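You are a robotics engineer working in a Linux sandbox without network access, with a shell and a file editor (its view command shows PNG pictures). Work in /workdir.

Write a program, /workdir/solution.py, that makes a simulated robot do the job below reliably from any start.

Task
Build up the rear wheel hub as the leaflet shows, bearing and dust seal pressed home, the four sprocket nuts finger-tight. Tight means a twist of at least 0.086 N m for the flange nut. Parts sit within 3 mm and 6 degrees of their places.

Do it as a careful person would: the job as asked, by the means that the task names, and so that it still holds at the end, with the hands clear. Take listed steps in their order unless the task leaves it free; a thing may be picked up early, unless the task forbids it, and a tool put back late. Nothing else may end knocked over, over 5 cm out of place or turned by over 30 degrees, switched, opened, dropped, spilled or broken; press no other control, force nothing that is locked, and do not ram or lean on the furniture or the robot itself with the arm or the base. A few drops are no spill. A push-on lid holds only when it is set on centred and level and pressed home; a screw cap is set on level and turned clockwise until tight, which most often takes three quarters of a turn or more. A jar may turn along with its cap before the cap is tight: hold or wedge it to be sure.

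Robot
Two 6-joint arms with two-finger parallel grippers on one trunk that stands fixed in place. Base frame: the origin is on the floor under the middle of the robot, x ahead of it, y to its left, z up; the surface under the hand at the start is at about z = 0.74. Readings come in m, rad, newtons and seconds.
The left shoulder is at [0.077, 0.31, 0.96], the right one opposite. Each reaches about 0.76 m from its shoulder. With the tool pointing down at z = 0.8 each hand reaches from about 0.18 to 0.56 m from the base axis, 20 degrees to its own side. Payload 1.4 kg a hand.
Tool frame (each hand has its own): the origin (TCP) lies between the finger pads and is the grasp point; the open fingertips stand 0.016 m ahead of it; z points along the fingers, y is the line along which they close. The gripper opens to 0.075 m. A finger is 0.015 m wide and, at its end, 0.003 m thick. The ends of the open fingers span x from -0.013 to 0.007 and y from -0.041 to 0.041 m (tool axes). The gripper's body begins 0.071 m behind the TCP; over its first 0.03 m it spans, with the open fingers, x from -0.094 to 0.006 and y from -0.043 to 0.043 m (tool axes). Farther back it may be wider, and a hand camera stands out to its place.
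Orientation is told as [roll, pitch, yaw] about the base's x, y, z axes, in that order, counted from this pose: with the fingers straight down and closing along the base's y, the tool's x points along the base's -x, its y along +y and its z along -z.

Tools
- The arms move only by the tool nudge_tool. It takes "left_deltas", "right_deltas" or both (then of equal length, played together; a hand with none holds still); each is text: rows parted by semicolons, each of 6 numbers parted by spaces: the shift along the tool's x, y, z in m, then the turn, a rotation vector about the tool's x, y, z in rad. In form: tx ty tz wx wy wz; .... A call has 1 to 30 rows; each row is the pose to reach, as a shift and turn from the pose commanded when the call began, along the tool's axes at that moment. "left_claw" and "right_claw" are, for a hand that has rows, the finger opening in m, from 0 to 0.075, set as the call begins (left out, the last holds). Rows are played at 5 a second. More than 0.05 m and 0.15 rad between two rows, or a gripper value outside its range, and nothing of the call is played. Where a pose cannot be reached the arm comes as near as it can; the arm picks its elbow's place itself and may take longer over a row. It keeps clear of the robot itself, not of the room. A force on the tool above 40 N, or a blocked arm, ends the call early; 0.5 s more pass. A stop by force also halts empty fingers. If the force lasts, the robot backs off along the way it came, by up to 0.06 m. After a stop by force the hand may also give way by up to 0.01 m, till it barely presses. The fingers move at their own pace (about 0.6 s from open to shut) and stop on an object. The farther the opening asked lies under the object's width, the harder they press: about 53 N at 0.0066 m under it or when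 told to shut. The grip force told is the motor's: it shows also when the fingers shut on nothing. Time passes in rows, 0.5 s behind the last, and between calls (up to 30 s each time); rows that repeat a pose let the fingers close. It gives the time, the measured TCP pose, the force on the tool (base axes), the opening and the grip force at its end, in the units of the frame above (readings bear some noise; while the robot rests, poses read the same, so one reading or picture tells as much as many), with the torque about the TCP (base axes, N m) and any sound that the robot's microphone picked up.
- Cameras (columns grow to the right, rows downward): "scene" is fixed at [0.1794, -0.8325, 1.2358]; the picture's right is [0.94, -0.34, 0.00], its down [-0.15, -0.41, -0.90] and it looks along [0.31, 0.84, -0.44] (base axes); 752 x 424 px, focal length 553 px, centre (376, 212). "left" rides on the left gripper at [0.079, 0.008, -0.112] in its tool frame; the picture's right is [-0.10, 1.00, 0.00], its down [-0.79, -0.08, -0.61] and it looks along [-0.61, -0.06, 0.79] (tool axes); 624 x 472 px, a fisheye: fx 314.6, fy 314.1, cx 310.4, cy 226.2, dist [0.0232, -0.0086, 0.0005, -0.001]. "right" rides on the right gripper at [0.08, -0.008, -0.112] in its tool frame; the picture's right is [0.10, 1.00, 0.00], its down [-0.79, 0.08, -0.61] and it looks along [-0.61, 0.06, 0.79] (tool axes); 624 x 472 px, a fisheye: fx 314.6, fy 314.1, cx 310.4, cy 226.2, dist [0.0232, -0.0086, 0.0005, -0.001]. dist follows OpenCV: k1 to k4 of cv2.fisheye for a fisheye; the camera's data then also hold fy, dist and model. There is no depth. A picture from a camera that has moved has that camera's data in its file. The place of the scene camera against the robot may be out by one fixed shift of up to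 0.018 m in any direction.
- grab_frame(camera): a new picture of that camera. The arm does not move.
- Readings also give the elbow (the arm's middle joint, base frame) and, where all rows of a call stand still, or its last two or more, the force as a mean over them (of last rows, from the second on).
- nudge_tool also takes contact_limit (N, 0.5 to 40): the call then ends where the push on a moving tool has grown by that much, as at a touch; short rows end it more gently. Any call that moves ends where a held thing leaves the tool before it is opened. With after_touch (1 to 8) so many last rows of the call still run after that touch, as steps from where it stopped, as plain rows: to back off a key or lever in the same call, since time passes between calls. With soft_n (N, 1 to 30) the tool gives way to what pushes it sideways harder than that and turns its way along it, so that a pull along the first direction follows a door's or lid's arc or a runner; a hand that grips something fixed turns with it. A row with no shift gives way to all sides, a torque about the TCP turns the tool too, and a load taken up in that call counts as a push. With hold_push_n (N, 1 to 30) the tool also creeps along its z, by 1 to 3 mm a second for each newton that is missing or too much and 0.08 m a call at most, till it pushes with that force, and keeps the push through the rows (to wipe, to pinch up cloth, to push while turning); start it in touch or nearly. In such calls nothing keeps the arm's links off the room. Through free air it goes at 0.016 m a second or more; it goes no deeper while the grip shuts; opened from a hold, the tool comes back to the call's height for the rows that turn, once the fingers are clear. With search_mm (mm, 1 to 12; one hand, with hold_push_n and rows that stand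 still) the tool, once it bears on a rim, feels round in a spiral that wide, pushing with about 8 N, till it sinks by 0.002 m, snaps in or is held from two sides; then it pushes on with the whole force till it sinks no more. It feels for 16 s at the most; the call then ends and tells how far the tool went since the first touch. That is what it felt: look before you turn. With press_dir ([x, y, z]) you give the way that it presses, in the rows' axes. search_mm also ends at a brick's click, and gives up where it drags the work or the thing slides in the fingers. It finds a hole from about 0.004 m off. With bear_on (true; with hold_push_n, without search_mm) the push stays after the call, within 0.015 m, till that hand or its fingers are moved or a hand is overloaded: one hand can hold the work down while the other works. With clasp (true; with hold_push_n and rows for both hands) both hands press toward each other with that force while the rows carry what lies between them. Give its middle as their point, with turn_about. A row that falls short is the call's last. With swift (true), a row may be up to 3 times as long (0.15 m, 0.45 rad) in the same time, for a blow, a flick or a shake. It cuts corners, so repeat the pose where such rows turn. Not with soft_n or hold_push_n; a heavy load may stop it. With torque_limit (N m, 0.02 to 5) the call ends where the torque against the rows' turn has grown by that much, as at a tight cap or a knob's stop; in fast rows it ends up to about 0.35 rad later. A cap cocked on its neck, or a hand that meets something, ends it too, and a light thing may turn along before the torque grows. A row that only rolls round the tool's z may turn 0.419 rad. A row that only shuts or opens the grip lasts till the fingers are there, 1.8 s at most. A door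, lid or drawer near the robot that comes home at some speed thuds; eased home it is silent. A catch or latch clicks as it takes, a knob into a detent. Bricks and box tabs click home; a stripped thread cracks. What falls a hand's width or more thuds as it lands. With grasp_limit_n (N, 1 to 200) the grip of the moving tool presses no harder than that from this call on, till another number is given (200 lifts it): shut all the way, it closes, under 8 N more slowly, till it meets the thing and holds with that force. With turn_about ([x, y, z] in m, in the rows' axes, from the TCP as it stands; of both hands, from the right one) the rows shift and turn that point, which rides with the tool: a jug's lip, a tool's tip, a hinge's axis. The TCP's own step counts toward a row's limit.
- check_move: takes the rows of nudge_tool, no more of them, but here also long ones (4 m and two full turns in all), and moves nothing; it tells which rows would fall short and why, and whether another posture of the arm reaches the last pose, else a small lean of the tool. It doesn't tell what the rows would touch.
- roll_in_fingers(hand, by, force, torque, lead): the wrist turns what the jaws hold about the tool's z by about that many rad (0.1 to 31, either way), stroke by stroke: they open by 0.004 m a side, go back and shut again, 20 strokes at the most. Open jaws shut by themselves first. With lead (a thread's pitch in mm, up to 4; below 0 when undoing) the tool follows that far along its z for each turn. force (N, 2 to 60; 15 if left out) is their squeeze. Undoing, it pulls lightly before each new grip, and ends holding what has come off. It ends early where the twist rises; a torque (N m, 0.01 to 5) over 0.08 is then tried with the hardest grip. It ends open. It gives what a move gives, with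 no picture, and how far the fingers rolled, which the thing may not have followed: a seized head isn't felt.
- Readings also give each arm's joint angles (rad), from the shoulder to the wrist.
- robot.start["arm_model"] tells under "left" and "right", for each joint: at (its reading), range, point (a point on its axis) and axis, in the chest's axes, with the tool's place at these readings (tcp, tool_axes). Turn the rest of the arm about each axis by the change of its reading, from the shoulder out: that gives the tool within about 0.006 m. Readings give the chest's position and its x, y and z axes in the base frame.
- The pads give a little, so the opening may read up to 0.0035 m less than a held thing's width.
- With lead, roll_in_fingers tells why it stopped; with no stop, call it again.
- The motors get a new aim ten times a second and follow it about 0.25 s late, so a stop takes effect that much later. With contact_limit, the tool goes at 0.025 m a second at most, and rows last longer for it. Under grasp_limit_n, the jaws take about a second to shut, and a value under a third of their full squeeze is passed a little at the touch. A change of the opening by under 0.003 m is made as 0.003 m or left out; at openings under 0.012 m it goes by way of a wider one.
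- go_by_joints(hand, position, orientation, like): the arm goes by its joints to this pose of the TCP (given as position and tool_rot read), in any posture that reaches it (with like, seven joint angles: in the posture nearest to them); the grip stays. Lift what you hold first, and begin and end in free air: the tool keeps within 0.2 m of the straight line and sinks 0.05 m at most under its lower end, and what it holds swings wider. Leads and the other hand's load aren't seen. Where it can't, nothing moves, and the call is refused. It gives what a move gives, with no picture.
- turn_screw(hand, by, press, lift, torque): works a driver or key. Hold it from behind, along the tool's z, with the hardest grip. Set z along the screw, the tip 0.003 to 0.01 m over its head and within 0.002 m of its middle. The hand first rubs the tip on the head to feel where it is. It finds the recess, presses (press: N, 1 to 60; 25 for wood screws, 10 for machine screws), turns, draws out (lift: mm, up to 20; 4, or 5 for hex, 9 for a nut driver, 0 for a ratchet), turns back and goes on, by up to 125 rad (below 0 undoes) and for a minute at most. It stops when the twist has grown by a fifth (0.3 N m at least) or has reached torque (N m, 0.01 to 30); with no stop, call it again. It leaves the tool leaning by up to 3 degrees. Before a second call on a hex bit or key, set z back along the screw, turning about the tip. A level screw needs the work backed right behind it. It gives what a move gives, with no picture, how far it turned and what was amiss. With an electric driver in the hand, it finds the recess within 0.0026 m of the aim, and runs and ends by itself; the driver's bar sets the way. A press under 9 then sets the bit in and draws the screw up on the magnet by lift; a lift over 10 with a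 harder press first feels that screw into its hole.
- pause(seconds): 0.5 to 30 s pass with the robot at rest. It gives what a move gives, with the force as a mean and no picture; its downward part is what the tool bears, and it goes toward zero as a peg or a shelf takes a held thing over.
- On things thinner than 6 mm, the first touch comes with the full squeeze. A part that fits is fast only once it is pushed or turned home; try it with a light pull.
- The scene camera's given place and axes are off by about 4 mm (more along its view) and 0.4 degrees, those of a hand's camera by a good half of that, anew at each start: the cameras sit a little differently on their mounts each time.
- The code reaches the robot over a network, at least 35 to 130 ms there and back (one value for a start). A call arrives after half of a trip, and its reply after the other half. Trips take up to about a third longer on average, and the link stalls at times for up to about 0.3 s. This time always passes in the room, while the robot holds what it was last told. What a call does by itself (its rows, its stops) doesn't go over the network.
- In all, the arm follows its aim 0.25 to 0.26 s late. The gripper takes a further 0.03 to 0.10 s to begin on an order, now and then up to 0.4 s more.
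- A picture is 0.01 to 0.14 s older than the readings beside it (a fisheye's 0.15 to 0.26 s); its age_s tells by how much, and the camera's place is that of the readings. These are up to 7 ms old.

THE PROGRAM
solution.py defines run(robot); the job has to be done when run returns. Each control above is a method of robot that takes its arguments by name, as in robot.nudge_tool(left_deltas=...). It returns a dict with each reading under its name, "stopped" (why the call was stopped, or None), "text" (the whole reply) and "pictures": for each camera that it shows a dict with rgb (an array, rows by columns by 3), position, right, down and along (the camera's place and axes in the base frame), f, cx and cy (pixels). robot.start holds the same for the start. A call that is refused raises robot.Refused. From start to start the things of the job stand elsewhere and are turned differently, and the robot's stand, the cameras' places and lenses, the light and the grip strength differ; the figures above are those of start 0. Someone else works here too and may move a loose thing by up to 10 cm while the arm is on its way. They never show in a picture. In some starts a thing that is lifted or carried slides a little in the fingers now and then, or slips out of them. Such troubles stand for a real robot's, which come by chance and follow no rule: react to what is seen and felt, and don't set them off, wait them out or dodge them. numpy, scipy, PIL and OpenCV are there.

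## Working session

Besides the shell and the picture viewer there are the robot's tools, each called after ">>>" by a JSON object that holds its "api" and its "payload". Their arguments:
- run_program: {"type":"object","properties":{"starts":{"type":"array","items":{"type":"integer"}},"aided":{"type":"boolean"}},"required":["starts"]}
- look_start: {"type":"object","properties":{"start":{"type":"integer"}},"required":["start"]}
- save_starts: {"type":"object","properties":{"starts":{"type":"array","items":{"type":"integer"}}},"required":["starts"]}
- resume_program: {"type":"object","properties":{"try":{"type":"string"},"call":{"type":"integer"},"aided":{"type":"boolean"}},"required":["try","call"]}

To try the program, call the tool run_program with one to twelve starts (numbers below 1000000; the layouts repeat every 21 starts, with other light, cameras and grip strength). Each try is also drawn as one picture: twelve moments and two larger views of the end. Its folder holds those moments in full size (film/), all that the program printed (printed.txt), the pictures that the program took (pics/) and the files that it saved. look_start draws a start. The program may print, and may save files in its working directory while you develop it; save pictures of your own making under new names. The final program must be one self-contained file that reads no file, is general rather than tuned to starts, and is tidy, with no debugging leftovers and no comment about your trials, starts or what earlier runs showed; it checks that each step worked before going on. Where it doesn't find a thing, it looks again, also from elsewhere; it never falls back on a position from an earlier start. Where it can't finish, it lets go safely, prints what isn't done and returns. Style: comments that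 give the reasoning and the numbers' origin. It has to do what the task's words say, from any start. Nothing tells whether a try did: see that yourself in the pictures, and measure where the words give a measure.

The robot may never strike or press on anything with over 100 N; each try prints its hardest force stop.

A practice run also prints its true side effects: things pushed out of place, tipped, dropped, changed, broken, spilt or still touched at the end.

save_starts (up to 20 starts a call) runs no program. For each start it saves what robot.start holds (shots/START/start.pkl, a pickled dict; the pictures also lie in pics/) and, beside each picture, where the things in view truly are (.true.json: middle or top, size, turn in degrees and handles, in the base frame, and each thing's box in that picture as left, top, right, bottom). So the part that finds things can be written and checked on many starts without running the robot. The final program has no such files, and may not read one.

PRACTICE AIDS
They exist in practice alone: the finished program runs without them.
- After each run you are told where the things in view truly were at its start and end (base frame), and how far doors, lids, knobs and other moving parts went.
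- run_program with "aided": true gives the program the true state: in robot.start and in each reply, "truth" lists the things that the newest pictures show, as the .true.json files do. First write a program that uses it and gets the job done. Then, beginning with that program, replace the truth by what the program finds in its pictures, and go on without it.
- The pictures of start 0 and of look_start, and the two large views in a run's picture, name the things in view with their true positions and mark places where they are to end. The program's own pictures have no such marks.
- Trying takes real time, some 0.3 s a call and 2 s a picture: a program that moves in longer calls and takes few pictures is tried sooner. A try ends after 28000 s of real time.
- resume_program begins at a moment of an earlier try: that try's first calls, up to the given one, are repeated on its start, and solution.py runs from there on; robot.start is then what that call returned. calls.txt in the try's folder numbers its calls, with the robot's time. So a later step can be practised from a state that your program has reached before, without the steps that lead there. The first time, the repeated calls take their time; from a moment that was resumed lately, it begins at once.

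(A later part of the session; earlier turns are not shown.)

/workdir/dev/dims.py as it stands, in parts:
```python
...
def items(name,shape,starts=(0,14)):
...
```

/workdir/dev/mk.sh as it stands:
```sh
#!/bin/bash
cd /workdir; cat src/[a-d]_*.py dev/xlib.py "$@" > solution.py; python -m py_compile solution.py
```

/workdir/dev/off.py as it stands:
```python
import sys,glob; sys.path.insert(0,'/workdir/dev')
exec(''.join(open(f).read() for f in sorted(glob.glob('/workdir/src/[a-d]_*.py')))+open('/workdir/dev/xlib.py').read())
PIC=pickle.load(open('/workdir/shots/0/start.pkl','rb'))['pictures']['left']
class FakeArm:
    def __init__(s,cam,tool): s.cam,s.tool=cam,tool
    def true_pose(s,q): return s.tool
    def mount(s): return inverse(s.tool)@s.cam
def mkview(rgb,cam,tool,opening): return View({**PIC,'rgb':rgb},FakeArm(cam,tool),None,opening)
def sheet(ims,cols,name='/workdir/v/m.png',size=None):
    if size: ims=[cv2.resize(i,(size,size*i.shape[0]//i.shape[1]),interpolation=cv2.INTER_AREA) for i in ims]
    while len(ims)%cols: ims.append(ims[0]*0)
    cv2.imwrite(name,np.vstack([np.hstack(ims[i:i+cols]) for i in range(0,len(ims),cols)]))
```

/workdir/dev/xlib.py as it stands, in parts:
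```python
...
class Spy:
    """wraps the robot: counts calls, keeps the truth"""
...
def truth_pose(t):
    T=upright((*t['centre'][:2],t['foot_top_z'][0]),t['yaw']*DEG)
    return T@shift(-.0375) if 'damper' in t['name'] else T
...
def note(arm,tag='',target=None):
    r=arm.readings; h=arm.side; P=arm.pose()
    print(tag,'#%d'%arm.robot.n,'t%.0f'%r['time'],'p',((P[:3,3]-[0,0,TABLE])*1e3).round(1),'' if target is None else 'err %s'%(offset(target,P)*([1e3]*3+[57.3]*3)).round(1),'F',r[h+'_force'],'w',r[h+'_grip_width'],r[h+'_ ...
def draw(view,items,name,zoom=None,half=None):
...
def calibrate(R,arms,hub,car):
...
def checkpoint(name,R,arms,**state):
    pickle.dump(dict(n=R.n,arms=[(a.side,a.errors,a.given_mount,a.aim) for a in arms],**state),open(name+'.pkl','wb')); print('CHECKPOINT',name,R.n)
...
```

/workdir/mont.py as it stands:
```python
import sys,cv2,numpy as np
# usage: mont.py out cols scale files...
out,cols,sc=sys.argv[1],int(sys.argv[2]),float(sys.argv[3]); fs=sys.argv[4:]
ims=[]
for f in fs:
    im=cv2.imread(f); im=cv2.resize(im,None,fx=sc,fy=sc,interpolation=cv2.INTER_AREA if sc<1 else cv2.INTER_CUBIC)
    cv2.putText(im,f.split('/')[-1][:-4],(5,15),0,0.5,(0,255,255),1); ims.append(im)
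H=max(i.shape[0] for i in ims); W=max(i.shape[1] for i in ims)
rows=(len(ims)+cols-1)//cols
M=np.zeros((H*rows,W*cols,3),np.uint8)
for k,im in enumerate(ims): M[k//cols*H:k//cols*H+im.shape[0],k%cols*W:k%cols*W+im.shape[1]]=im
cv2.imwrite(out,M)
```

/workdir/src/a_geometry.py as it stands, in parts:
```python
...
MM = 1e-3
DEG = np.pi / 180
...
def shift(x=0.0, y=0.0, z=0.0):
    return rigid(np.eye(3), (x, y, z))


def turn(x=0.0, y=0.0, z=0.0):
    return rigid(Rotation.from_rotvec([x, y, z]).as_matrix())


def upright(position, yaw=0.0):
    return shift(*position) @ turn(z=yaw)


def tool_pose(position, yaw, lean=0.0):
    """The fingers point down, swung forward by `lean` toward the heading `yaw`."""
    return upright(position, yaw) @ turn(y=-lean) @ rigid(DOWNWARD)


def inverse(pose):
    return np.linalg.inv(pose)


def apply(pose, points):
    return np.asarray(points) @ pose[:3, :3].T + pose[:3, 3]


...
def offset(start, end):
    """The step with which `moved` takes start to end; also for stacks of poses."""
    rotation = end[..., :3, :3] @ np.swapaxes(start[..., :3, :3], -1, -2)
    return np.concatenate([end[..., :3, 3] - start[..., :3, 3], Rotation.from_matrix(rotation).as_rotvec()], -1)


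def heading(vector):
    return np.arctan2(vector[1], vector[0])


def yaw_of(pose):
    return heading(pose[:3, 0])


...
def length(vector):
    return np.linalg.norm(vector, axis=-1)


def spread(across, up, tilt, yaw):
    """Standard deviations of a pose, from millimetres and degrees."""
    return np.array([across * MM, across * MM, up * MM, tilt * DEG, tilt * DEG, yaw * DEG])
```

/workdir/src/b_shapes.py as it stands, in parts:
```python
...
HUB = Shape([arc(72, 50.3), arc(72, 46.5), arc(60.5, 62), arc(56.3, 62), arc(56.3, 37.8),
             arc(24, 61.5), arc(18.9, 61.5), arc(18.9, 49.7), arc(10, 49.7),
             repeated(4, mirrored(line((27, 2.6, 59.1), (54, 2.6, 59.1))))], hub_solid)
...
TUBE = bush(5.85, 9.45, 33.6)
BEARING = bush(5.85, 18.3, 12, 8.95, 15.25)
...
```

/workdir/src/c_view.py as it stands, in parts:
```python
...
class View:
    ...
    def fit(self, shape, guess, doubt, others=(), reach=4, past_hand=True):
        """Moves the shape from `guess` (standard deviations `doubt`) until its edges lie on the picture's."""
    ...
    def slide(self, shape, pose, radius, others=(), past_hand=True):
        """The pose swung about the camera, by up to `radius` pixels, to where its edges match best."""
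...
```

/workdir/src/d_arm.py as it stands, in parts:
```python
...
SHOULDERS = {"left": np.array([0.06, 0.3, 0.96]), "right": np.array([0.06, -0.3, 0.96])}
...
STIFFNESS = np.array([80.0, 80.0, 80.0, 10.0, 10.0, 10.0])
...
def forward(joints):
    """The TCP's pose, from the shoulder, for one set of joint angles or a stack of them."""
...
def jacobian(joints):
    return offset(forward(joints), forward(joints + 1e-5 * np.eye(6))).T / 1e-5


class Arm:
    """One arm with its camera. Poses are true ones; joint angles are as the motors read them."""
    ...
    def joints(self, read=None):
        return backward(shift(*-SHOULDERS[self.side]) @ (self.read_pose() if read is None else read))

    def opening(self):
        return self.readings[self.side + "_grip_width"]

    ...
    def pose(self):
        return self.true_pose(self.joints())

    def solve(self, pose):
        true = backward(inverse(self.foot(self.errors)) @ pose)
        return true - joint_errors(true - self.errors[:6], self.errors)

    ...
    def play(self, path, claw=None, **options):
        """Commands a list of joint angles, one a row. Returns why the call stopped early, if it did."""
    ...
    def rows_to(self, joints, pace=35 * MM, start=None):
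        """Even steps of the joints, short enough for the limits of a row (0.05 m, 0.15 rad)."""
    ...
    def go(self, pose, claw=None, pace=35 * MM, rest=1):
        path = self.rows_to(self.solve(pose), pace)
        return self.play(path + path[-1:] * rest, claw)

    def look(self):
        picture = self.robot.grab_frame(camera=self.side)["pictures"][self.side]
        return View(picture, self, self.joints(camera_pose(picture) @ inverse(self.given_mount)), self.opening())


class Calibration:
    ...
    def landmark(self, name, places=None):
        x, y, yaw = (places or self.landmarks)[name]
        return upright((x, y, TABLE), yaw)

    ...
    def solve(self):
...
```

>>> {"api": "resume_program", "payload": {"try": "010_start14", "call": 45, "aided": true}}

```text
start 14: the program ran to its end; ended at 130 s after 65 calls; force stops 1, the hardest at 40 N; side effects: none; picture: runs/011_start14/film.png
truly, at the start (base frame, m): rear wheel hub middle [0.437, -0.022, 0.771], turned 85.0 degrees; black distance tube middle [0.658, -0.04, 0.757], turned 81.0 degrees; rubber damper middle [0.589, -0.012, 0.751], turned -77.0 degrees; rubber damper middle [0.363, 0.117, 0.751], turned 66.0 degrees; rubber damper middle [0.661, 0.222, 0.751], turned 94.0 degrees; rubber damper middle [0.377, 0.248, 0.751], turned -32.0 degrees; sprocket carrier middle [0.376, -0.305, 0.761], turned -176.0 degrees; chain sprocket middle [0.603, -0.275, 0.752], turned -70.0 degrees; silver axle collar middle [0.541, 0.221, 0.751], turned -49.0 degrees; wheel bearing middle [0.605, 0.095, 0.746], turned 173.0 degrees; green dust seal middle [0.526, 0.1, 0.744], turned -96.0 degrees; flange nut middle [0.41, -0.487, 0.746], turned 126.0 degrees; flange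 nut middle [0.556, -0.422, 0.746], turned -23.0 degrees; flange nut middle [0.467, -0.313, 0.746], turned 56.0 degrees; flange nut middle [0.457, -0.411, 0.746], turned 3.0 degrees
truly, at the end (base frame, m): rear wheel hub middle [0.437, -0.022, 0.771], turned 85.0 degrees; black distance tube middle [0.658, -0.04, 0.757], turned 81.0 degrees; rubber damper middle [0.589, -0.012, 0.751], turned -77.0 degrees; rubber damper middle [0.363, 0.117, 0.751], turned 66.0 degrees; rubber damper middle [0.661, 0.222, 0.751], turned 94.0 degrees; rubber damper middle [0.377, 0.248, 0.751], turned -32.0 degrees; sprocket carrier middle [0.376, -0.305, 0.761], turned -176.0 degrees; chain sprocket middle [0.603, -0.275, 0.752], turned -70.0 degrees; silver axle collar middle [0.541, 0.221, 0.751], turned -49.0 degrees; wheel bearing middle [0.605, 0.095, 0.746], turned 173.0 degrees; green dust seal middle [0.526, 0.1, 0.744], turned -96.0 degrees; flange nut middle [0.41, -0.487, 0.746], turned 126.0 degrees; flange nut middle [0.556, -0.422, 0.746], turned -23.0 degrees; flange nut middle [0.467, -0.313, 0.746], turned 56.0 degrees; flange nut middle [0.457, -0.411, 0.746], turned 3.0 degrees; rear hub leaflet middle [0.795, -0.063, 0.873], turned -89.0 degrees
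z0.770 #100 t118 p [ 452.  -199.3   34.2]  F [-1.1, 0.4, 1.0] w 0.0 38.9 
z0.756 #101 t119 p [ 451.6 -199.7   19.5]  F [0.4, -0.5, 0.9] w 0.0 39.2 
z0.750 #102 t120 p [ 451.3 -199.7   16.2]  F [0.4, 0.2, 2.2] w 0.0 38.7 
z0.740 #103 t122 p [ 451.2 -199.9   15.3]  F [-2.4, -1.4, 6.2] w 0.0 39.2 
z0.720 #104 t123 p [ 451.1 -199.    13.5]  F [-4.2, -1.7, 14.2] w 0.0 39.5 
z0.700 #105 t124 p [ 451.4 -199.4   11.8]  F [-5.6, -1.3, 21.1] w 0.0 38.9 
z0.680 #106 t126 p [ 451.9 -199.3   10.2]  F [-4.9, -1.7, 29.0] w 0.0 39.2 
z0.660 #107 t127 p [ 450.4 -199.7    5. ]  F [-6.1, -1.1, 35.9] w 0.0 39.1 
z0.640 #108 t128 p [ 443.4 -201.5   20.7]  F [1.6, 0.4, 2.6] w 0.0 0.1 stops so far: 1, the hardest at 40 N | stopped in row 2 (right hand): the force on the tool passed its limit at 40 N (the readings are from after the stop); the commanded pose is now the measured one
zero #109 t129 p [ 455.5 -198.6   17.6]  F [-0.9, 0.2, 2.9] w 0.0 0.2 stops so far: 1, the hardest at 40 N
up #110 t130 p [ 454.5 -200.3   41. ] err [  4.5  -0.3 -19.    0.3  -1.2  -0. ] F [-1.0, -0.1, -1.8] w 0.0 0.1 stops so far: 1, the hardest at 40 N
```

```bash
cd /workdir/dev && python - <<'E'
from off import *
L=pickle.load(open('/workdir/runs/011_start14/log.pkl','rb')); q0=L[0][1]
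for e in L:
    if e[0]=='look': print('      look',(e[2]*([1e3]*3+[57.3]*3)).round(2))
    elif e[0] in('go','ramp','pause'): print(e[0],'cmd',((e[1]-q0)*1e3)[[0,3]].round(1),'q',((e[2]-q0)*1e3).round(1),'lag',((e[1]-e[2])*1e3).round(1))
    else:
        J=jacobian(e[2]); print(e[0],'lag',((e[1]-e[2])*1e3).round(1),'JtF',(J[:3].T@e[4]).round(2),'q',e[2].round(3))
E
```

```text
go cmd [0. 0.] q [-3.4 -7.1  0.1  6.5  0.2 -5.2] lag [ 3.4  7.1 -0.1 -6.5 -0.2  5.2]
ramp cmd [1.5 4. ] q [-3.7 -7.1 -0.3  1.9  0.3 -5.5] lag [ 5.2  8.6 -1.2  2.1  3.7  9.5]
ramp cmd [3. 8.] q [-2.2  1.1 -6.9 10.3  1.3  1.9] lag [ 5.2  1.9  3.9 -2.3  6.7  6.1]
      look [-1.31  1.98 -0.99  0.02  0.16  0.15]
ramp cmd [ 4.5 12. ] q [ 0.1  1.  -7.6 10.3  7.7 10.1] lag [4.4 3.5 3.1 1.7 4.3 1.9]
ramp cmd [ 6. 16.] q [  4.    5.  -12.8  21.9  15.4  11. ] lag [ 2.   1.   6.8 -5.9  0.6  5. ]
      look [-0.4   1.65  0.24 -0.06 -0.04  0.13]
ramp cmd [ 7.5 20. ] q [  2.8   3.2 -11.2  20.1  13.3   9.8] lag [ 4.7  4.3  3.7 -0.1  6.7 10.2]
ramp cmd [ 9. 24.] q [  4.4   5.9 -10.7  24.   17.3  18.4] lag [4.6 3.1 1.7 0.  6.7 5.6]
      look [-1.08  0.66 -0.13 -0.13 -0.01  0.17]
ramp cmd [10.5 28. ] q [ 7.5  7.2 -5.4 23.8 22.8 24.5] lag [ 3.   3.3 -5.1  4.2  5.2  3.5]
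ramp cmd [12. 32.] q [ 7.3  5.7 -8.8 30.8 25.  26.3] lag [ 4.7  6.3 -3.2  1.2  7.   5.7]
      look [-0.03  1.6   0.26  0.02 -0.04  0.17]
ramp cmd [10.5 28. ] q [  7.3   8.2 -13.7  33.1  24.   26.3] lag [ 3.2  2.3  3.2 -5.1  4.   1.7]
ramp cmd [ 9. 24.] q [  7.2   8.1 -13.   32.6  24.   26.1] lag [ 1.8  0.9  4.  -8.6  0.  -2.1]
      look [ 0.03  1.11 -0.01  0.08 -0.1   0.09]
ramp cmd [ 7.5 20. ] q [  8.7   8.9 -11.3  24.9  20.5  20.7] lag [-1.2 -1.4  3.8 -4.9 -0.5 -0.7]
ramp cmd [ 6. 16.] q [ 6.   7.5 -9.7 22.7 21.5 20. ] lag [-0.  -1.5  3.7 -6.7 -5.5 -4. ]
      look [0.01 1.08 0.29 0.08 0.06 0.04]
ramp cmd [ 4.5 12. ] q [  8.3   8.8 -11.   18.4  18.6  13.3] lag [-3.8 -4.3  6.5 -6.4 -6.6 -1.3]
ramp cmd [3. 8.] q [ 3.3  5.4 -8.3 13.8 12.1  8.3] lag [-0.3 -2.4  5.3 -5.8 -4.1 -0.3]
      look [ 1.96  0.54  0.42  0.16 -0.31 -0.24]
ramp cmd [1.5 4. ] q [ 2.8  6.5  1.2  6.2 10.9  7.8] lag [-1.3 -5.  -2.7 -2.2 -6.9 -3.8]
ramp cmd [0. 0.] q [ 2.4  4.6  3.8 -1.7  3.1  1.5] lag [-2.4 -4.6 -3.8  1.7 -3.1 -1.5]
      look [ 1.    0.27  0.82  0.21 -0.13 -0.09]
ramp cmd [-1.5 -4. ] q [ 3.1  4.7  3.8 -1.9  5.4  3.2] lag [-4.6 -6.2 -2.3 -2.1 -9.4 -7.2]
ramp cmd [-3. -8.] q [-0.5  3.4  5.  -6.9 -3.  -6.3] lag [-2.5 -6.4 -2.  -1.1 -5.  -1.7]
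      look [ 0.99  0.58  0.6   0.13 -0.06 -0.11]
ramp cmd [ -4.5 -12. ] q [-2.3  3.4  1.7 -6.9 -8.9 -6.1] lag [-2.2 -7.9  2.8 -5.1 -3.1 -5.9]
ramp cmd [ -6. -16.] q [ -2.7   1.2   4.9 -11.8 -15.4 -15.4] lag [-3.3 -7.2  1.1 -4.2 -0.6 -0.6]
      look [ 0.56  0.75  0.55  0.11  0.04 -0.04]
ramp cmd [ -7.5 -20. ] q [ -4.8   1.3   6.3 -13.3 -15.5 -15.5] lag [-2.7 -8.8  1.2 -6.7 -4.5 -4.5]
ramp cmd [ -9. -24.] q [ -7.1   1.5  -0.4 -11.7 -21.7 -22.7] lag [ -1.9 -10.5   9.4 -12.3  -2.3  -1.3]
      look [ 0.97  0.37  0.66  0.2  -0.11 -0.11]
ramp cmd [-10.5 -28. ] q [ -7.5  -5.3  10.4 -26.7 -21.6 -23.1] lag [-3.  -5.2  0.1 -1.3 -6.4 -4.9]
ramp cmd [-12. -32.] q [ -8.1  -7.3  14.  -30.2 -27.7 -28.6] lag [-3.9 -4.7 -2.  -1.8 -4.3 -3.4]
      look [ 0.85  0.48  0.84  0.29 -0.08 -0.08]
ramp cmd [-10.5 -28. ] q [ -8.4  -7.6  15.3 -31.2 -27.8 -29. ] lag [-2.1 -2.9 -4.8  3.2 -0.2  1. ]
ramp cmd [ -9. -24.] q [ -8.5  -8.5   9.9 -22.9 -27.8 -29.1] lag [-0.5 -0.5 -0.9 -1.1  3.8  5.1]
      look [ 1.03  0.37  0.65  0.2  -0.17 -0.11]
ramp cmd [ -7.5 -20. ] q [ -8.5  -7.7   8.8 -20.8 -23.8 -24.1] lag [ 1.   0.2 -1.3  0.8  3.8  4.1]
ramp cmd [ -6. -16.] q [ -5.8  -4.2  -1.4  -9.1 -18.8 -18.5] lag [-0.2 -1.8  7.4 -6.9  2.8  2.5]
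      look [ 0.43  1.12  0.07  0.14 -0.17 -0.02]
ramp cmd [ -4.5 -12. ] q [ -6.1  -3.8  -3.3  -7.5 -18.9 -18.8] lag [ 1.6 -0.7  7.8 -4.5  6.9  6.8]
ramp cmd [-3. -8.] q [ -5.1  -3.8   1.4  -8.5 -16.7 -11.9] lag [2.1 0.8 1.6 0.5 8.7 3.9]
      look [-0.06  1.27  0.14  0.06 -0.    0.06]
ramp cmd [-1.5 -4. ] q [-2.4 -4.   0.9 -7.6 -6.7 -6.3] lag [0.9 2.5 0.6 3.6 2.7 2.3]
ramp cmd [0. 0.] q [-3.  -4.5  3.4  0.4 -8.1 -6.9] lag [ 3.   4.5 -3.4 -0.4  8.1  6.9]
      look [-0.52  1.7   0.19 -0.02 -0.05  0.12]
pause cmd [0. 0.] q [-3.  -4.   2.1  1.2 -8.1 -6.8] lag [ 3.   4.  -2.1 -1.2  8.1  6.8]
pause cmd [0. 0.] q [-3.  -4.   2.1  1.2 -8.1 -6.8] lag [ 3.   4.  -2.1 -1.2  8.1  6.8]
pause cmd [0. 0.] q [-2.1 -4.7  3.4 -0.3 -5.9 -5.9] lag [ 2.1  4.7 -3.4  0.3  5.9  5.9]
      look [-0.59  1.57  0.16 -0.03  0.01  0.13]
free lag [  1.8   3.6   7.1 -10.    0.5   7.1] JtF [ 0.37 -0.02 -0.23 -0.22 -0.15  0.04] q [0.265 0.798 1.414 0.861 0.001 0.063]
press lag [-0.2  7.4  6.5 -6.1  0.5  0.2] JtF [ 0.28 -0.22  0.15  0.26 -0.12  0.03] q [0.267 0.848 1.448 0.771 0.001 0.07 ]
press lag [ 0.6  6.6  4.5 -5.4  0.7  1. ] JtF [-0.24 -0.41 -0.27 -0.04  0.1  -0.02] q [0.267 0.877 1.46  0.731 0.001 0.07 ]
press lag [ 0.2 15.   0.9 -8.2  0.5  0.6] JtF [ 0.03 -0.96 -0.58 -0.05 -0.02  0.01] q [0.267 0.881 1.468 0.718 0.001 0.07 ]
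press lag [  1.   32.6   8.7 -36.6   0.8   1.4] JtF [-0.29 -1.9  -0.18  0.82  0.1  -0.04] q [0.266 0.885 1.464 0.72  0.001 0.069]
press lag [ -1.2  70.3  19.1 -88.7  -0.1  -0.9] JtF [-0.2  -4.67 -1.01  1.48  0.05 -0.04] q [0.269 0.893 1.458 0.723 0.002 0.072]
press lag [   0.3  108.2   28.9 -143.4    0.5    0.6] JtF [ 0.11 -7.13 -1.82  2.01 -0.1  -0.01] q [0.268 0.903 1.447 0.73  0.001 0.071]
press lag [   0.5  143.5   42.5 -204.3    0.3    0.8] JtF [ -0.13 -10.37  -3.45   2.18  -0.03  -0.03] q [0.268 0.919 1.425 0.748 0.001 0.071]
press lag [   0.6  170.9   51.6 -263.8   -0.     1.8] JtF [  0.25 -12.79  -4.14   2.84  -0.19   0.01] q [0.268 0.946 1.402 0.768 0.002 0.07 ]
press lag [0. 0. 0. 0. 0. 0.] JtF [-0.02 -1.33 -1.05 -0.27 -0.    0.  ] q [0.268 0.925 1.382 0.847 0.001 0.069]
zero lag [ 1.3 -1.1  1.3 52.   1.4 -0.6] JtF [ 0.18 -0.99 -0.25  0.3  -0.08  0.02] q [ 0.266  0.926  1.38   0.795 -0.     0.069]
up lag [  3.4 -28.1 -27.7  77.5   0.8   2.8] JtF [ 0.07  0.89  0.72  0.2  -0.02  0.  ] q [0.263 0.83  1.449 0.774 0.001 0.067]
```

```bash
cd /workdir/dev && python - <<'E'
from off import *
L=pickle.load(open('/workdir/runs/011_start14/log.pkl','rb')); q0=L[0][1]; P0=forward(q0)
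for a,e in zip(L,L[1:]):
    if e[0]=='look':
        D=offset(forward(a[2]),forward(e[1])); print('pic q',((e[1]-q0)*1e3).round(1),'lag',((a[1]-e[1])*1e3).round(1),'pic-read',(D*1e3).round(1))
E
```

```text
pic q [ 0.2  1.8 -8.8 10.9  4.1  4. ] lag [ 2.8  1.2  5.8 -2.9  3.9  4. ] pic-read [-0.1  0.8  0.2 -1.6 -2.  -0.2]
pic q [  3.4   6.  -14.7  22.3  14.1  10.8] lag [ 2.6 -0.   8.7 -6.3  1.9  5.2] pic-read [ 0.3  0.1  0.   1.3  0.4 -0.2]
pic q [  4.5   6.1 -11.1  24.7  18.1  17.8] lag [ 4.5  2.9  2.1 -0.7  5.9  6.2] pic-read [ 0.  -0.1  0.  -1.  -0.1  0.6]
pic q [  8.9   7.  -11.   31.7  25.8  27. ] lag [ 3.1  5.  -1.   0.3  6.2  5. ] pic-read [-0.1  0.7 -0.  -0.6 -0.5  0.7]
pic q [  7.6   7.5 -12.3  31.4  25.1  26.8] lag [ 1.4  1.5  3.3 -7.4 -1.1 -2.8] pic-read [ 0.1  0.1  0.1 -0.2 -1.5 -0.4]
pic q [  7.    7.6 -10.7  23.   21.7  20.7] lag [-1.  -1.6  4.7 -7.  -5.7 -4.7] pic-read [-0.1  0.4  0.2  0.3 -0.6  0.2]
pic q [ 4.2  5.7 -7.1 11.1 14.  10.8] lag [-1.2 -2.7  4.1 -3.1 -6.  -2.8] pic-read [ 0.1  0.3 -0.4 -0.5 -1.9 -1.8]
pic q [ 3.2  4.5  2.8 -1.3  5.   2.6] lag [-3.2 -4.5 -2.8  1.3 -5.  -2.6] pic-read [ 0.1  0.2  0.3 -0.9 -1.5 -0.6]
pic q [ 0.4  4.7  2.9 -6.  -2.  -5.4] lag [-3.4 -7.7  0.1 -2.  -6.  -2.6] pic-read [ 0.   0.3 -0.1 -0.8 -0.3 -0.2]
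pic q [ -4.3   1.1   4.5 -12.1 -14.1 -14.5] lag [-1.7 -7.1  1.5 -3.9 -1.9 -1.5] pic-read [ 0.7 -0.6  0.1 -0.5 -1.3 -2.7]
pic q [ -6.6   0.4   1.6 -13.4 -20.7 -21.9] lag [ -2.4  -9.4   7.4 -10.6  -3.3  -2.1] pic-read [-0.1  0.  -0.  -0.2 -1.1 -0.4]
pic q [ -7.9  -7.8  14.6 -30.5 -27.6 -28.5] lag [-4.1 -4.2 -2.6 -1.5 -4.4 -3.5] pic-read [-0.1  0.   0.1  0.1 -0.2  0.1]
pic q [ -8.   -7.4   8.  -21.  -26.7 -28.5] lag [-1.  -1.6  1.  -3.   2.7  4.5] pic-read [-0.1  0.1  0.  -1.5  0.3 -0.2]
pic q [ -5.3  -4.2  -0.5 -10.  -17.5 -16.1] lag [-0.7 -1.8  6.5 -6.   1.5  0.1] pic-read [-0.1  0.1 -0.3 -0.8 -0.4 -2.1]
pic q [ -4.4  -4.6   2.6  -9.2 -15.6 -11.2] lag [1.4 1.6 0.4 1.2 7.6 3.2] pic-read [-0.1  0.1  0.1 -0.6 -0.9 -0.2]
pic q [-2.2 -4.4  2.7  0.6 -6.6 -5.8] lag [ 2.2  4.4 -2.7 -0.6  6.6  5.8] pic-read [-0.   0.2  0.1 -0.8 -1.  -0.4]
pic q [-1.9 -4.5  2.7  0.2 -6.6 -5.8] lag [ 1.9  4.5 -2.7 -0.2  6.6  5.8] pic-read [-0.1  0.2  0.1  0.5  0.5  0.1]
```

```bash
cd /workdir
cat > dev/xman.py <<'E'
TIP=shift(z=-.016)
def force_shift(arm,joints,force): return jacobian(joints)[:3].T@force/STIFFNESS
def settle(arm,pose,tol=.5*MM,tries=5,claw=None):
    goal=arm.solve(pose)
    for k in range(tries):
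        e=offset(arm.pose(),pose)
        if length(e[:3])<tol and length(e[3:])<.5*DEG: break
        arm.play(arm.rows_to(arm.aim+.7*(goal-arm.joints()))*1+[arm.aim+.7*(goal-arm.joints())],claw)
    return k
def step(arm,pose,pace=.01,claw=None,rest=1,**o):
    """relative move: keeps whatever the command has over the reading"""
    path=arm.rows_to(arm.aim+arm.solve(pose)-arm.joints(),pace); return arm.play(path+path[-1:]*rest,claw,**o)
def tipframe(P,yaw,lean): return tool_pose(P,yaw,lean)@TIP
def sense(arm,shape,grip,base,others=(),doubt=spread(1.5,.7,1,3),tag=None,bshape=HUB):
    v=arm.look(); f=v.fit(shape,v.tool@grip,doubt,[(bshape,base),*others],reach=5)
    b=v.fit(bshape,base,spread(3,2,.5,2),[(shape,f.pose),*others],reach=5)
    rel=inverse(b.pose)@f.pose
    if tag:
        print(tag,'#%d'%arm.robot.n,'rel',(rel[:3,3]*1e3).round(1),'tilt',(rel[:2,2]/DEG).round(1),'yaw %.1f'%(yaw_of(rel)/DEG),'slip',(offset(v.tool@grip,f.pose)*([1e3]*3+[57.3]*3)).round(1),'m %.2f %.2f'%(f.match,b.match),'F',arm.readings[arm.side+'_force'],'w',arm.opening())
        draw(v,[(shape,f.pose,[(bshape,base)]),(bshape,b.pose,[(shape,f.pose)])],'%s_%d.png'%(tag.split()[0],arm.robot.n))
    return v,f,b
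def truth_of(R,name,near=None):
    L=[t for t in R.seen if name in t['name']]
    return min(L,key=lambda t:length(np.array(t['centre'][:2])-near[:2,3]) if near is not None else 0) if L else None
def pick(arm,shape,P,point,yaw,lean,width,claw=0,roundp=True,**o):
    """point in the part's frame; yaw in the world (round) or in the part's frame"""
    G=lambda P:tipframe(apply(P,point),yaw if roundp else yaw+yaw_of(P),lean)
    up=shift(z=shape.height-point[2]+.012)
    arm.go(shift(z=.85-G(P)[2,3]+.0)@G(P),claw=width+.016); arm.go(up@G(P),rest=2)
    for k in range(2):
        v=arm.look(); f=v.fit(shape,v.slide(shape,P,25 if k==0 else 5),spread(3,1,.3,6)); P=upright(f.pose[:3,3],yaw_of(f.pose))
        print('  see',(P[:3,3]*1e3).round(1),'m %.2f'%f.match)
        if k==0: settle(arm,up@G(P),1.*MM); step(arm,G(P)); settle(arm,G(P))
    settle(arm,G(P)); note(arm,'  at',G(P))
    arm.play([arm.aim]*7,claw,**o); v=arm.look(); f=v.fit(shape,P,spread(2,.3,.7,5),reach=5); grip=inverse(v.tool)@f.pose
    print('  held w',arm.opening(),arm.readings[arm.side+'_grip_force'],'moved',(offset(P,f.pose)*([1e3]*3+[57.3]*3)).round(1),'m %.2f'%f.match); draw(v,[(shape,f.pose)],'held_%d.png'%arm.robot.n)
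    return grip
def spun(goal,held): return goal@turn(z=yaw_of(inverse(goal)@held))
def align(arm,shape,grip,base,place,tol=.4*MM,roundp=True,tag='al',tries=5,**k):
    for n in range(tries):
        v,f,b=sense(arm,shape,grip,base,tag=tag if n==tries-1 else None,**k); goal=b.pose@place
        if roundp: goal=spun(goal,f.pose)
        e=offset(f.pose,goal); print('  err',(e*([1e3]*3+[57.3]*3)).round(1))
        if length(e[:2])<tol and abs(e[2])<1*MM and length(e[3:])<1*DEG: break
        settle(arm,goal@inverse(f.pose)@v.tool,.35*MM,3)
    return inverse(v.tool)@f.pose,b.pose
def carry(arm,pose,z):
    now=arm.pose(); step(arm,shift(z=z-now[2,3])@now,pace=.02); trim=arm.aim-arm.joints()
    path=arm.rows_to(arm.solve(shift(z=z-pose[2,3])@pose)+trim,.025); arm.play(path+path[-1:]); step(arm,pose)
def push(arm,force,pace=.01,rest=2,**o):
    q=arm.joints(); path=arm.rows_to(q+force_shift(arm,q,np.array(force,float)),pace); return arm.play(path+path[-1:]*rest,**o)
def save(R,arms,name,**k):
    R.pause(seconds=.5); checkpoint(name,R,arms,readings={k:v for k,v in arms[0].readings.items() if k!='pictures'},**k)
def park(arm): 
    now=arm.pose(); arm.go(shift(z=.87-now[2,3])@now); arm.go(tool_pose((.28,.36*np.sign(SHOULDERS[arm.side][1]),.93),0))
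def show(R,*names): print('TRUTH',[(t['name'][-6:],t['centre'],t['yaw'],t['tilt']) for t in R.seen if any(n in t['name'] for n in names)])
E
cat > dev/x3.py <<'E'
def run(robot):
    R=Spy(robot); readings=dict(robot.start); arms=[Arm(R,s,readings) for s in SHOULDERS]
    T=lambda n:[truth_pose(t) for t in R.truth if n in t['name']]
    cal=calibrate(R,arms,T('hub')[0],None); hub=cal.landmark('hub'); D=hub[:3,3]-T('hub')[0][:3,3]
    save(R,arms,'cal',hub=hub,truth=R.truth,D=D)
    arm=arms[0]; P=shift(*D)@T('tube')[0]; az=lambda P:heading(P[:3,3]-SHOULDERS[arm.side])
    grip=pick(arm,TUBE,P,(0,0,.022),az(P),.12,.0185)
    G=tipframe(apply(hub,(0,0,.066+.022)),az(hub),.12); carry(arm,G,.86)
    grip,hub=align(arm,TUBE,grip,hub,shift(z=.053))
    save(R,arms,'tube',hub=hub,truth=R.truth,D=D,grip=grip)
    for off in ((.0025,0),(0,.002),(-.0015,0),(0,-.001),(0,0)):
        grip,hub=align(arm,TUBE,grip,hub,shift(*off,.053)); P0=arm.pose(); a0=arm.aim
        step(arm,shift(z=-.012)@P0,pace=.003); sense(arm,TUBE,grip,hub,tag='down')
        if off!=(0,0): arm.play(arm.rows_to(a0,.004)+[a0])
    arm.play([arm.aim]*4,.024); step(arm,shift(z=.03)@arm.pose()); v=arm.look(); show(R,'tube','hub')
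    P=shift(*D)@T('bearing')[0]; grip=pick(arm,BEARING,P,(0,0,.006),az(P),.12,.037)
    G=tipframe(apply(hub,(0,0,.07+.006)),az(hub),.12); carry(arm,G,.85)
    grip,hub=align(arm,BEARING,grip,hub,shift(z=.064))
    save(R,arms,'bearing',hub=hub,truth=R.truth,D=D,grip=grip)
    for off in ((.002,0),(0,.0012),(0,0)):
        grip,hub=align(arm,BEARING,grip,hub,shift(*off,.064)); P0=arm.pose(); a0=arm.aim
        step(arm,shift(z=-.012)@P0,pace=.003); sense(arm,BEARING,grip,hub,tag='down')
        if off!=(0,0): arm.play(arm.rows_to(a0,.004)+[a0])
    for F in (5,10,15,20,25):
        push(arm,(0,0,-F)); sense(arm,BEARING,grip,hub,tag='push %d'%F); note(arm); show(R,'bearing')
E
dev/mk.sh dev/xman.py dev/x3.py
```

```text
(no output)
```

>>> {"api": "run_program", "payload": {"starts": [19], "aided": true}}

```text
start 19: the program ran to its end; ended at 334 s after 325 calls; force stops 0; side effects: rh hub is still touched; rh bearing is still touched; picture: runs/012_start19/film.png
truly, at the start (base frame, m): rear wheel hub middle [0.407, -0.015, 0.771], turned 0.0 degrees; black distance tube middle [0.483, 0.241, 0.757], turned -138.0 degrees; rubber damper middle [0.397, 0.28, 0.751], turned -27.0 degrees; rubber damper middle [0.742, 0.263, 0.751], turned 23.0 degrees; rubber damper middle [0.539, 0.121, 0.751], turned 96.0 degrees; rubber damper middle [0.543, -0.009, 0.751], turned 16.0 degrees; sprocket carrier middle [0.417, -0.23, 0.761], turned -71.0 degrees; chain sprocket middle [0.603, -0.225, 0.752], turned -70.0 degrees; silver axle collar middle [0.608, 0.148, 0.751], turned 170.0 degrees; wheel bearing middle [0.433, 0.13, 0.746], turned 49.0 degrees; green dust seal middle [0.652, -0.017, 0.744], turned -64.0 degrees; flange nut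 middle [0.408, -0.356, 0.746], turned 152.0 degrees; flange nut middle [0.471, -0.443, 0.746], turned 110.0 degrees; flange nut middle [0.591, -0.387, 0.746], turned 75.0 degrees; flange nut middle [0.405, -0.43, 0.746], turned 59.0 degrees
truly, at the end (base frame, m): rear wheel hub middle [0.407, -0.015, 0.771], turned 0.0 degrees; rubber damper middle [0.397, 0.28, 0.751], turned -27.0 degrees; rubber damper middle [0.742, 0.263, 0.751], turned 23.0 degrees; rubber damper middle [0.539, 0.121, 0.751], turned 96.0 degrees; rubber damper middle [0.543, -0.009, 0.751], turned 16.0 degrees; sprocket carrier middle [0.417, -0.23, 0.761], turned -71.0 degrees; chain sprocket middle [0.603, -0.225, 0.752], turned -70.0 degrees; silver axle collar middle [0.608, 0.148, 0.751], turned 170.0 degrees; wheel bearing middle [0.407, -0.015, 0.805], turned 31.0 degrees; green dust seal middle [0.652, -0.017, 0.744], turned -64.0 degrees; flange nut middle [0.408, -0.356, 0.746], turned 152.0 degrees; flange nut middle [0.471, -0.443, 0.746], turned 110.0 degrees; flange nut middle [0.591, -0.387, 0.746], turned 75.0 degrees; flange nut middle [0.405, -0.43, 0.746], turned 59.0 degrees; rear hub leaflet middle [0.795, -0.016, 0.873], turned -91.0 degrees
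2 -0. ]
al #265 rel [ 2.  -0.9 63.3] tilt [-0.1 -0. ] yaw 30.4 slip [ 0.   0.1  0.1  0.1 -0.2  0. ] m 0.71 0.71 F [-0.4, 0.1, -0.7] w 0.035
  err [ 0.   0.9  0.7 -0.   0.1 -0. ]
down #270 rel [ 0.   0.9 61.4] tilt [ 0.8 -0.7] yaw 30.3 slip [-0.9  1.1  1.3  0.9  0.6 -0. ] m 0.71 0.72 F [0.2, -0.2, 1.6] w 0.035
  err [-2.   1.8  0.8  0.2  0.1  0. ]
  err [-0.5  0.4 -1.1  0.2 -0.2  0. ]
  err [-0.1 -1.1 -0.2 -0.7 -0.7  0. ]
  err [ 1.  -0.9  0.3 -0.9 -0.5 -0. ]
al #288 rel [ 1.3 -1.5 62.5] tilt [-0.6  1.4] yaw 30.2 slip [-0.1 -0.   0.  -0.   0.2 -0.1] m 0.69 0.71 F [1.9, -2.2, -0.8] w 0.035
  err [-1.3  2.7  1.5  1.4  0.6  0. ]
down #293 rel [-0.   0.6 59.8] tilt [0.3 0.1] yaw 30.1 slip [-0.5  0.7  0.8  0.6  0.2 -0. ] m 0.74 0.71 F [2.4, -1.3, 2.0] w 0.035
  err [ 0.6 -1.3  1.  -0.4 -0.7  0. ]
  err [-0.3 -1.2  3.4  0.5  0.3  0. ]
  err [-1.6  0.3 -0.6  0.3  0.1  0. ]
  err [-0.3 -0.7  0.3 -0.6 -0.2 -0. ]
al #310 rel [ 0.8 -1.7 64.6] tilt [-0.3  0.3] yaw 30.5 slip [ 0.2 -0.3 -0.3 -0.1 -0.2  0. ] m 0.71 0.71 F [1.4, -2.8, 0.0] w 0.035
  err [-0.8  1.7 -0.6  0.3  0.3  0. ]
down #315 rel [-0.8 -0.1 60.9] tilt [ 0.7 -0.5] yaw 30.5 slip [-0.9  1.   1.3  0.6  0.8 -0. ] m 0.71 0.72 F [-0.5, 0.4, 1.6] w 0.035
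push 5 #317 rel [-0.3  0.1 59.3] tilt [ 0.7 -0.5] yaw 30.5 slip [-0.6  0.6  0.8  0.3  0.5 -0. ] m 0.73 0.70 F [-0.1, -1.5, 4.0] w 0.035
 #317 t327 p [395.  -21.4  79.7]  F [-0.1, -1.5, 4.0] w 0.035 55.7 
TRUTH [('earing', [0.407, -0.015, 0.805], 31.0, 1)]
push 10 #319 rel [-0.4  0.1 59.3] tilt [ 0.7 -0.5] yaw 30.5 slip [-0.6  0.6  0.8  0.4  0.6 -0. ] m 0.74 0.71 F [-1.7, 0.3, 9.4] w 0.035
 #319 t329 p [395.  -20.6  78.8]  F [-1.7, 0.3, 9.4] w 0.035 55.4 
TRUTH [('earing', [0.407, -0.015, 0.805], 31.0, 1)]
push 15 #321 rel [-0.4  0.3 59.2] tilt [ 0.7 -0.9] yaw 30.5 slip [-0.7  0.7  0.9  0.5  0.6  0. ] m 0.73 0.70 F [0.1, -1.2, 15.1] w 0.035
 #321 t330 p [394.8 -21.   78.2]  F [0.1, -1.2, 15.1] w 0.035 55.1 
TRUTH [('earing', [0.407, -0.015, 0.805], 31.0, 1)]
push 20 #323 rel [-0.3  0.3 58.8] tilt [ 1.4 -1.2] yaw 30.4 slip [-0.6  0.7  0.8  0.5  0.5  0. ] m 0.73 0.65 F [0.1, -0.3, 19.7] w 0.035
 #323 t332 p [394.3 -21.2  77.3]  F [0.1, -0.3, 19.7] w 0.035 55.2 
TRUTH [('earing', [0.407, -0.015, 0.805], 31.0, 2)]
push 25 #325 rel [-0.4  0.2 57. ] tilt [ 2.7 -1.1] yaw 31.2 slip [-0.6  0.7  0.9  0.5  0.4  0. ] m 0.74 0.52 F [-1.5, 0.2, 23.8] w 0.035
 #325 t334 p [393.7 -21.6  76.5]  F [-1.5, 0.2, 23.8] w 0.035 55.6 
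TRUTH [('earing', [0.407, -0.015, 0.805], 31.0, 2)]
```

```bash
cd /workdir/runs/012_start19; sed -n '23,100p' printed.txt | cut -c1-190; python ../../mont.py ../../v/m.png 4 .75 $(ls -t held*.png down*.png push*.png | tac | sed -n '1,3p;6,9p;15p')
```

```text
CHECKPOINT cal 45
  see [478.5 233.1 743.2] m 0.86
  see [478.7 233.9 742.5] m 0.79
  at #65 t99 p [478.5 233.7  41.2] err [ 1.7 -0.5  0.8 -0.  -0.3 -0. ] F [-0.2, 0.0, -0.7] w 0.035 0.1 
  held w 0.018 55.1 moved [ 1.   0.1  0.2  0.1 -1.  -0.3] m 0.86
  err [  0.3  -1.4 -13.4   0.5   0.7   0. ]
  err [-1.7 -0.  -1.2 -0.5  0.6 -0. ]
  err [ 0.2  1.  -0.1 -0.2 -0.1  0. ]
  err [ 0.5  0.9 -0.2  0.3 -0.8  0. ]
al #86 rel [ 1.7  1.6 52.7] tilt [-0.4 -0.9] yaw -170.5 slip [-0.1  0.7  0.6  0.5 -0.5  0. ] m 0.68 0.74 F [-0.9, 1.1, -1.7] w 0.018
  err [-1.7 -1.6  0.3 -0.8  0.4 -0. ]
CHECKPOINT tube 90
  err [ 5.  -1.9 -0.4 -0.3 -1.7  0. ]
  err [-2.4  1.1  1.4  0.1  2.2  0. ]
  err [ 0.4  2.7 -0.7  0.9 -0.5  0. ]
  err [-1.2 -0.3 -0.  -0.4  0.1 -0. ]
al #107 rel [ 1.7  2.6 52.7] tilt [0.3 0. ] yaw -170.6 slip [-0.5  0.2  0.8 -0.5  0.2 -0. ] m 0.71 0.74 F [1.2, -1.8, -0.7] w 0.018
  err [ 0.8 -2.6  0.3  0.  -0.3  0. ]
down #112 rel [ 4.9 -0.2 51.9] tilt [-0.3  0.4] yaw -170.6 slip [ 0.1  0.1  0.   0.  -0.1  0. ] m 0.70 0.72 F [3.1, -2.4, 5.7] w 0.018
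  err [-3.5  1.   0.1  0.   0.  -0. ]
  err [-0.2 -1.2  1.1 -0.  -0.6  0. ]
  err [ 1.8  0.4  2.6  0.1 -0.5  0. ]
  err [ 1.  -0.   1.2  0.2  0.1  0. ]
al #130 rel [ 1.4  0.9 55. ] tilt [-0.5 -0.4] yaw -170.9 slip [ 0.3 -0.1 -0.2  0.  -0.4 -0. ] m 0.70 0.73 F [-1.4, 1.6, -0.1] w 0.018
  err [-1.3  1.1 -2.1 -0.4  0.5 -0. ]
down #135 rel [ 0.1  1.6 43.7] tilt [-0.5 -0.5] yaw -170.7 slip [ 0.3  0.1 -0.2  0.4 -0.4  0.1] m 0.74 0.71 F [-0.6, -0.2, 0.6] w 0.018
  err [-1.5 -1.3  5.5 -0.1  0.2 -0. ]
  err [ 0.7 -1.6  0.7  0.1 -0.8  0. ]
  err [ 0.7 -1.8  0.2 -0.9 -1.9  0. ]
  err [-1.9  0.8  1.8  0.9  1.4  0. ]
al #153 rel [-1.4 -1.3 54.4] tilt [-0.5  0.4] yaw -170.9 slip [-0.2 -0.2  0.2 -0.4 -0.1 -0. ] m 0.74 0.72 F [-7.8, 7.3, -1.4] w 0.018
  err [-0.1  1.3 -1.4  0.4  0.4  0. ]
down #158 rel [-0.8  1.4 42. ] tilt [ 0.1 -0.5] yaw -170.7 slip [ 0.3  0.2 -0.1  0.3 -0.1  0. ] m 0.72 0.71 F [0.4, 0.2, 0.3] w 0.018
  err [ 0.4 -2.1  6.1 -0.4  0.2 -0. ]
  err [ 1.8  0.6 -0.8  0.4 -1.3  0. ]
  err [ 0.6 -1.8  3.6 -0.7 -1.7  0. ]
  err [-1.3  0.1  0.5  0.4  1.6  0. ]
al #176 rel [-2.  -1.7 52.8] tilt [ 0.3 -0.2] yaw -170.4 slip [-0.5  0.3  0.4  0.   0.5 -0. ] m 0.67 0.72 F [1.9, -1.7, -0.4] w 0.018
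  err [ 2.1  0.7  0.2 -0.2 -0.3  0. ]
down #181 rel [-0.7  0.8 43.9] tilt [ 1.  -0.6] yaw -170.3 slip [-0.5  0.3  0.2  0.2  0.7  0. ] m 0.73 0.72 F [-0.1, 0.0, -0.1] w 0.018
  err [-0.2 -1.3  4.7 -1.4  0.  -0. ]
  err [ 0.2  0.8  0.5  1.4 -0.5 -0. ]
  err [-2.7 -1.5 -1.4 -0.   0.6 -0. ]
  err [ 0.4  1.6  0.1  0.1 -0.5  0. ]
al #199 rel [-1.8 -0.3 52.4] tilt [2.5 0.4] yaw -170.2 slip [-1.2 -0.3  0.2 -0.8  1.9  0.1] m 0.69 0.72 F [3.8, -5.2, -0.3] w 0.018
  err [ 1.8  0.3  0.6  0.3 -2.5  0. ]
down #204 rel [-0.9  1.1 46.1] tilt [-0.7 -0.8] yaw -170.2 slip [ 0.4  0.9  0.4  1.  -0.9  0. ] m 0.71 0.71 F [1.8, -0.8, 0.8] w 0.018
TRUTH [('el hub', [0.407, -0.015, 0.771], 0.0, 0), ('e tube', [0.407, -0.015, 0.772], -176.0, 0), ('eaflet', [0.795, -0.016, 0.873], -91.0, 0)]
  see [426.7 123.1 740.5] m 0.70
  see [426.8 123.7 740.8] m 0.60
  at #222 t242 p [424.1 126.2  21. ] err [-1.1  1.6 -1.7  0.2  0.1 -0.2] F [-0.6, 0.3, -1.0] w 0.053 0.1 
  held w 0.035 55.2 moved [ 0.9  0.7 -0.  -0.1 -1.3 -0. ] m 0.67
  err [-1.3  1.8 -8.2  1.2  1.5  0. ]
  err [-0.1  0.3  1.1 -0.6  0.  -0. ]
  err [ 1.8  0.7  1.9 -0.2 -0.4  0. ]
  err [-1.1  0.   0.1 -1.4  2.  -0. ]
al #244 rel [ 1.1 -0.7 65.8] tilt [2.  2.1] yaw 30.5 slip [ 0.2 -0.4 -0.3 -0.5 -0.2  0.3] m 0.71 0.70 F [-7.7, 5.3, -0.4] w 0.035
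  err [-1.1  0.7 -1.8  2.1 -2.1 -0. ]
CHECKPOINT bearing 248
  err [ 1.4 -1.8  2.8 -0.3 -0.7  0. ]
  err [-0.7  0.7  1.  -0.1  0.4 -0. ]
  err [-0.9  2.1 -3.5  0.6  0.3  0. ]
  err [-0.1  0.9 -0.2 -0.5 -0.2 -0. ]
al #265 rel [ 2.  -0.9 63.3] tilt [-0.1 -0. ] yaw 30.4 slip [ 0.   0.1  0.1  0.1 -0.2  0. ] m 0.71 0.71 F [-0.4, 0.1, -0.7] w 0.035
  err [ 0.   0.9  0.7 -0.   0.1 -0. ]
down #270 rel [ 0.   0.9 61.4] tilt [ 0.8 -0.7] yaw 30.3 slip [-0.9  1.1  1.3  0.9  0.6 -0. ] m 0.71 0.72 F [0.2, -0.2, 1.6] w 0.035
  err [-2.   1.8  0.8  0.2  0.1  0. ]
  err [-0.5  0.4 -1.1  0.2 -0.2  0. ]
  err [-0.1 -1.1 -0.2 -0.7 -0.7  0. ]
  err [ 1.  -0.9  0.3 -0.9 -0.5 -0. ]
al #288 rel [ 1.3 -1.5 62.5] tilt [-0.6  1.4] yaw 30.2 slip [-0.1 -0.   0.  -0.   0.2 -0.1] m 0.69 0.71 F [1.9, -2.2, -0.8] w 0.035
  err [-1.3  2.7  1.5  1.4  0.6  0. ]
down #293 rel [-0.   0.6 59.8] tilt [0.3 0.1] yaw 30.1 slip [-0.5  0.7  0.8  0.6  0.2 -0. ] m 0.74 0.71 F [2.4, -1.3, 2.0] w 0.035
  err [ 0.6 -1.3  1.  -0.4 -0.7  0. ]
  err [-0.3 -1.2  3.4  0.5  0.3  0. ]
  err [-1.6  0.3 -0.6  0.3  0.1  0. ]
  err [-0.3 -0.7  0.3 -0.6 -0.2 -0. ]
al #310 rel [ 0.8 -1.7 64.6] tilt [-0.3  0.3] yaw 30.5 slip [ 0.2 -0.3 -0.3 -0.1 -0.2  0. ] m 0.71 0.71 F [1.4, -2.8, 0.0] w 0.035
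```

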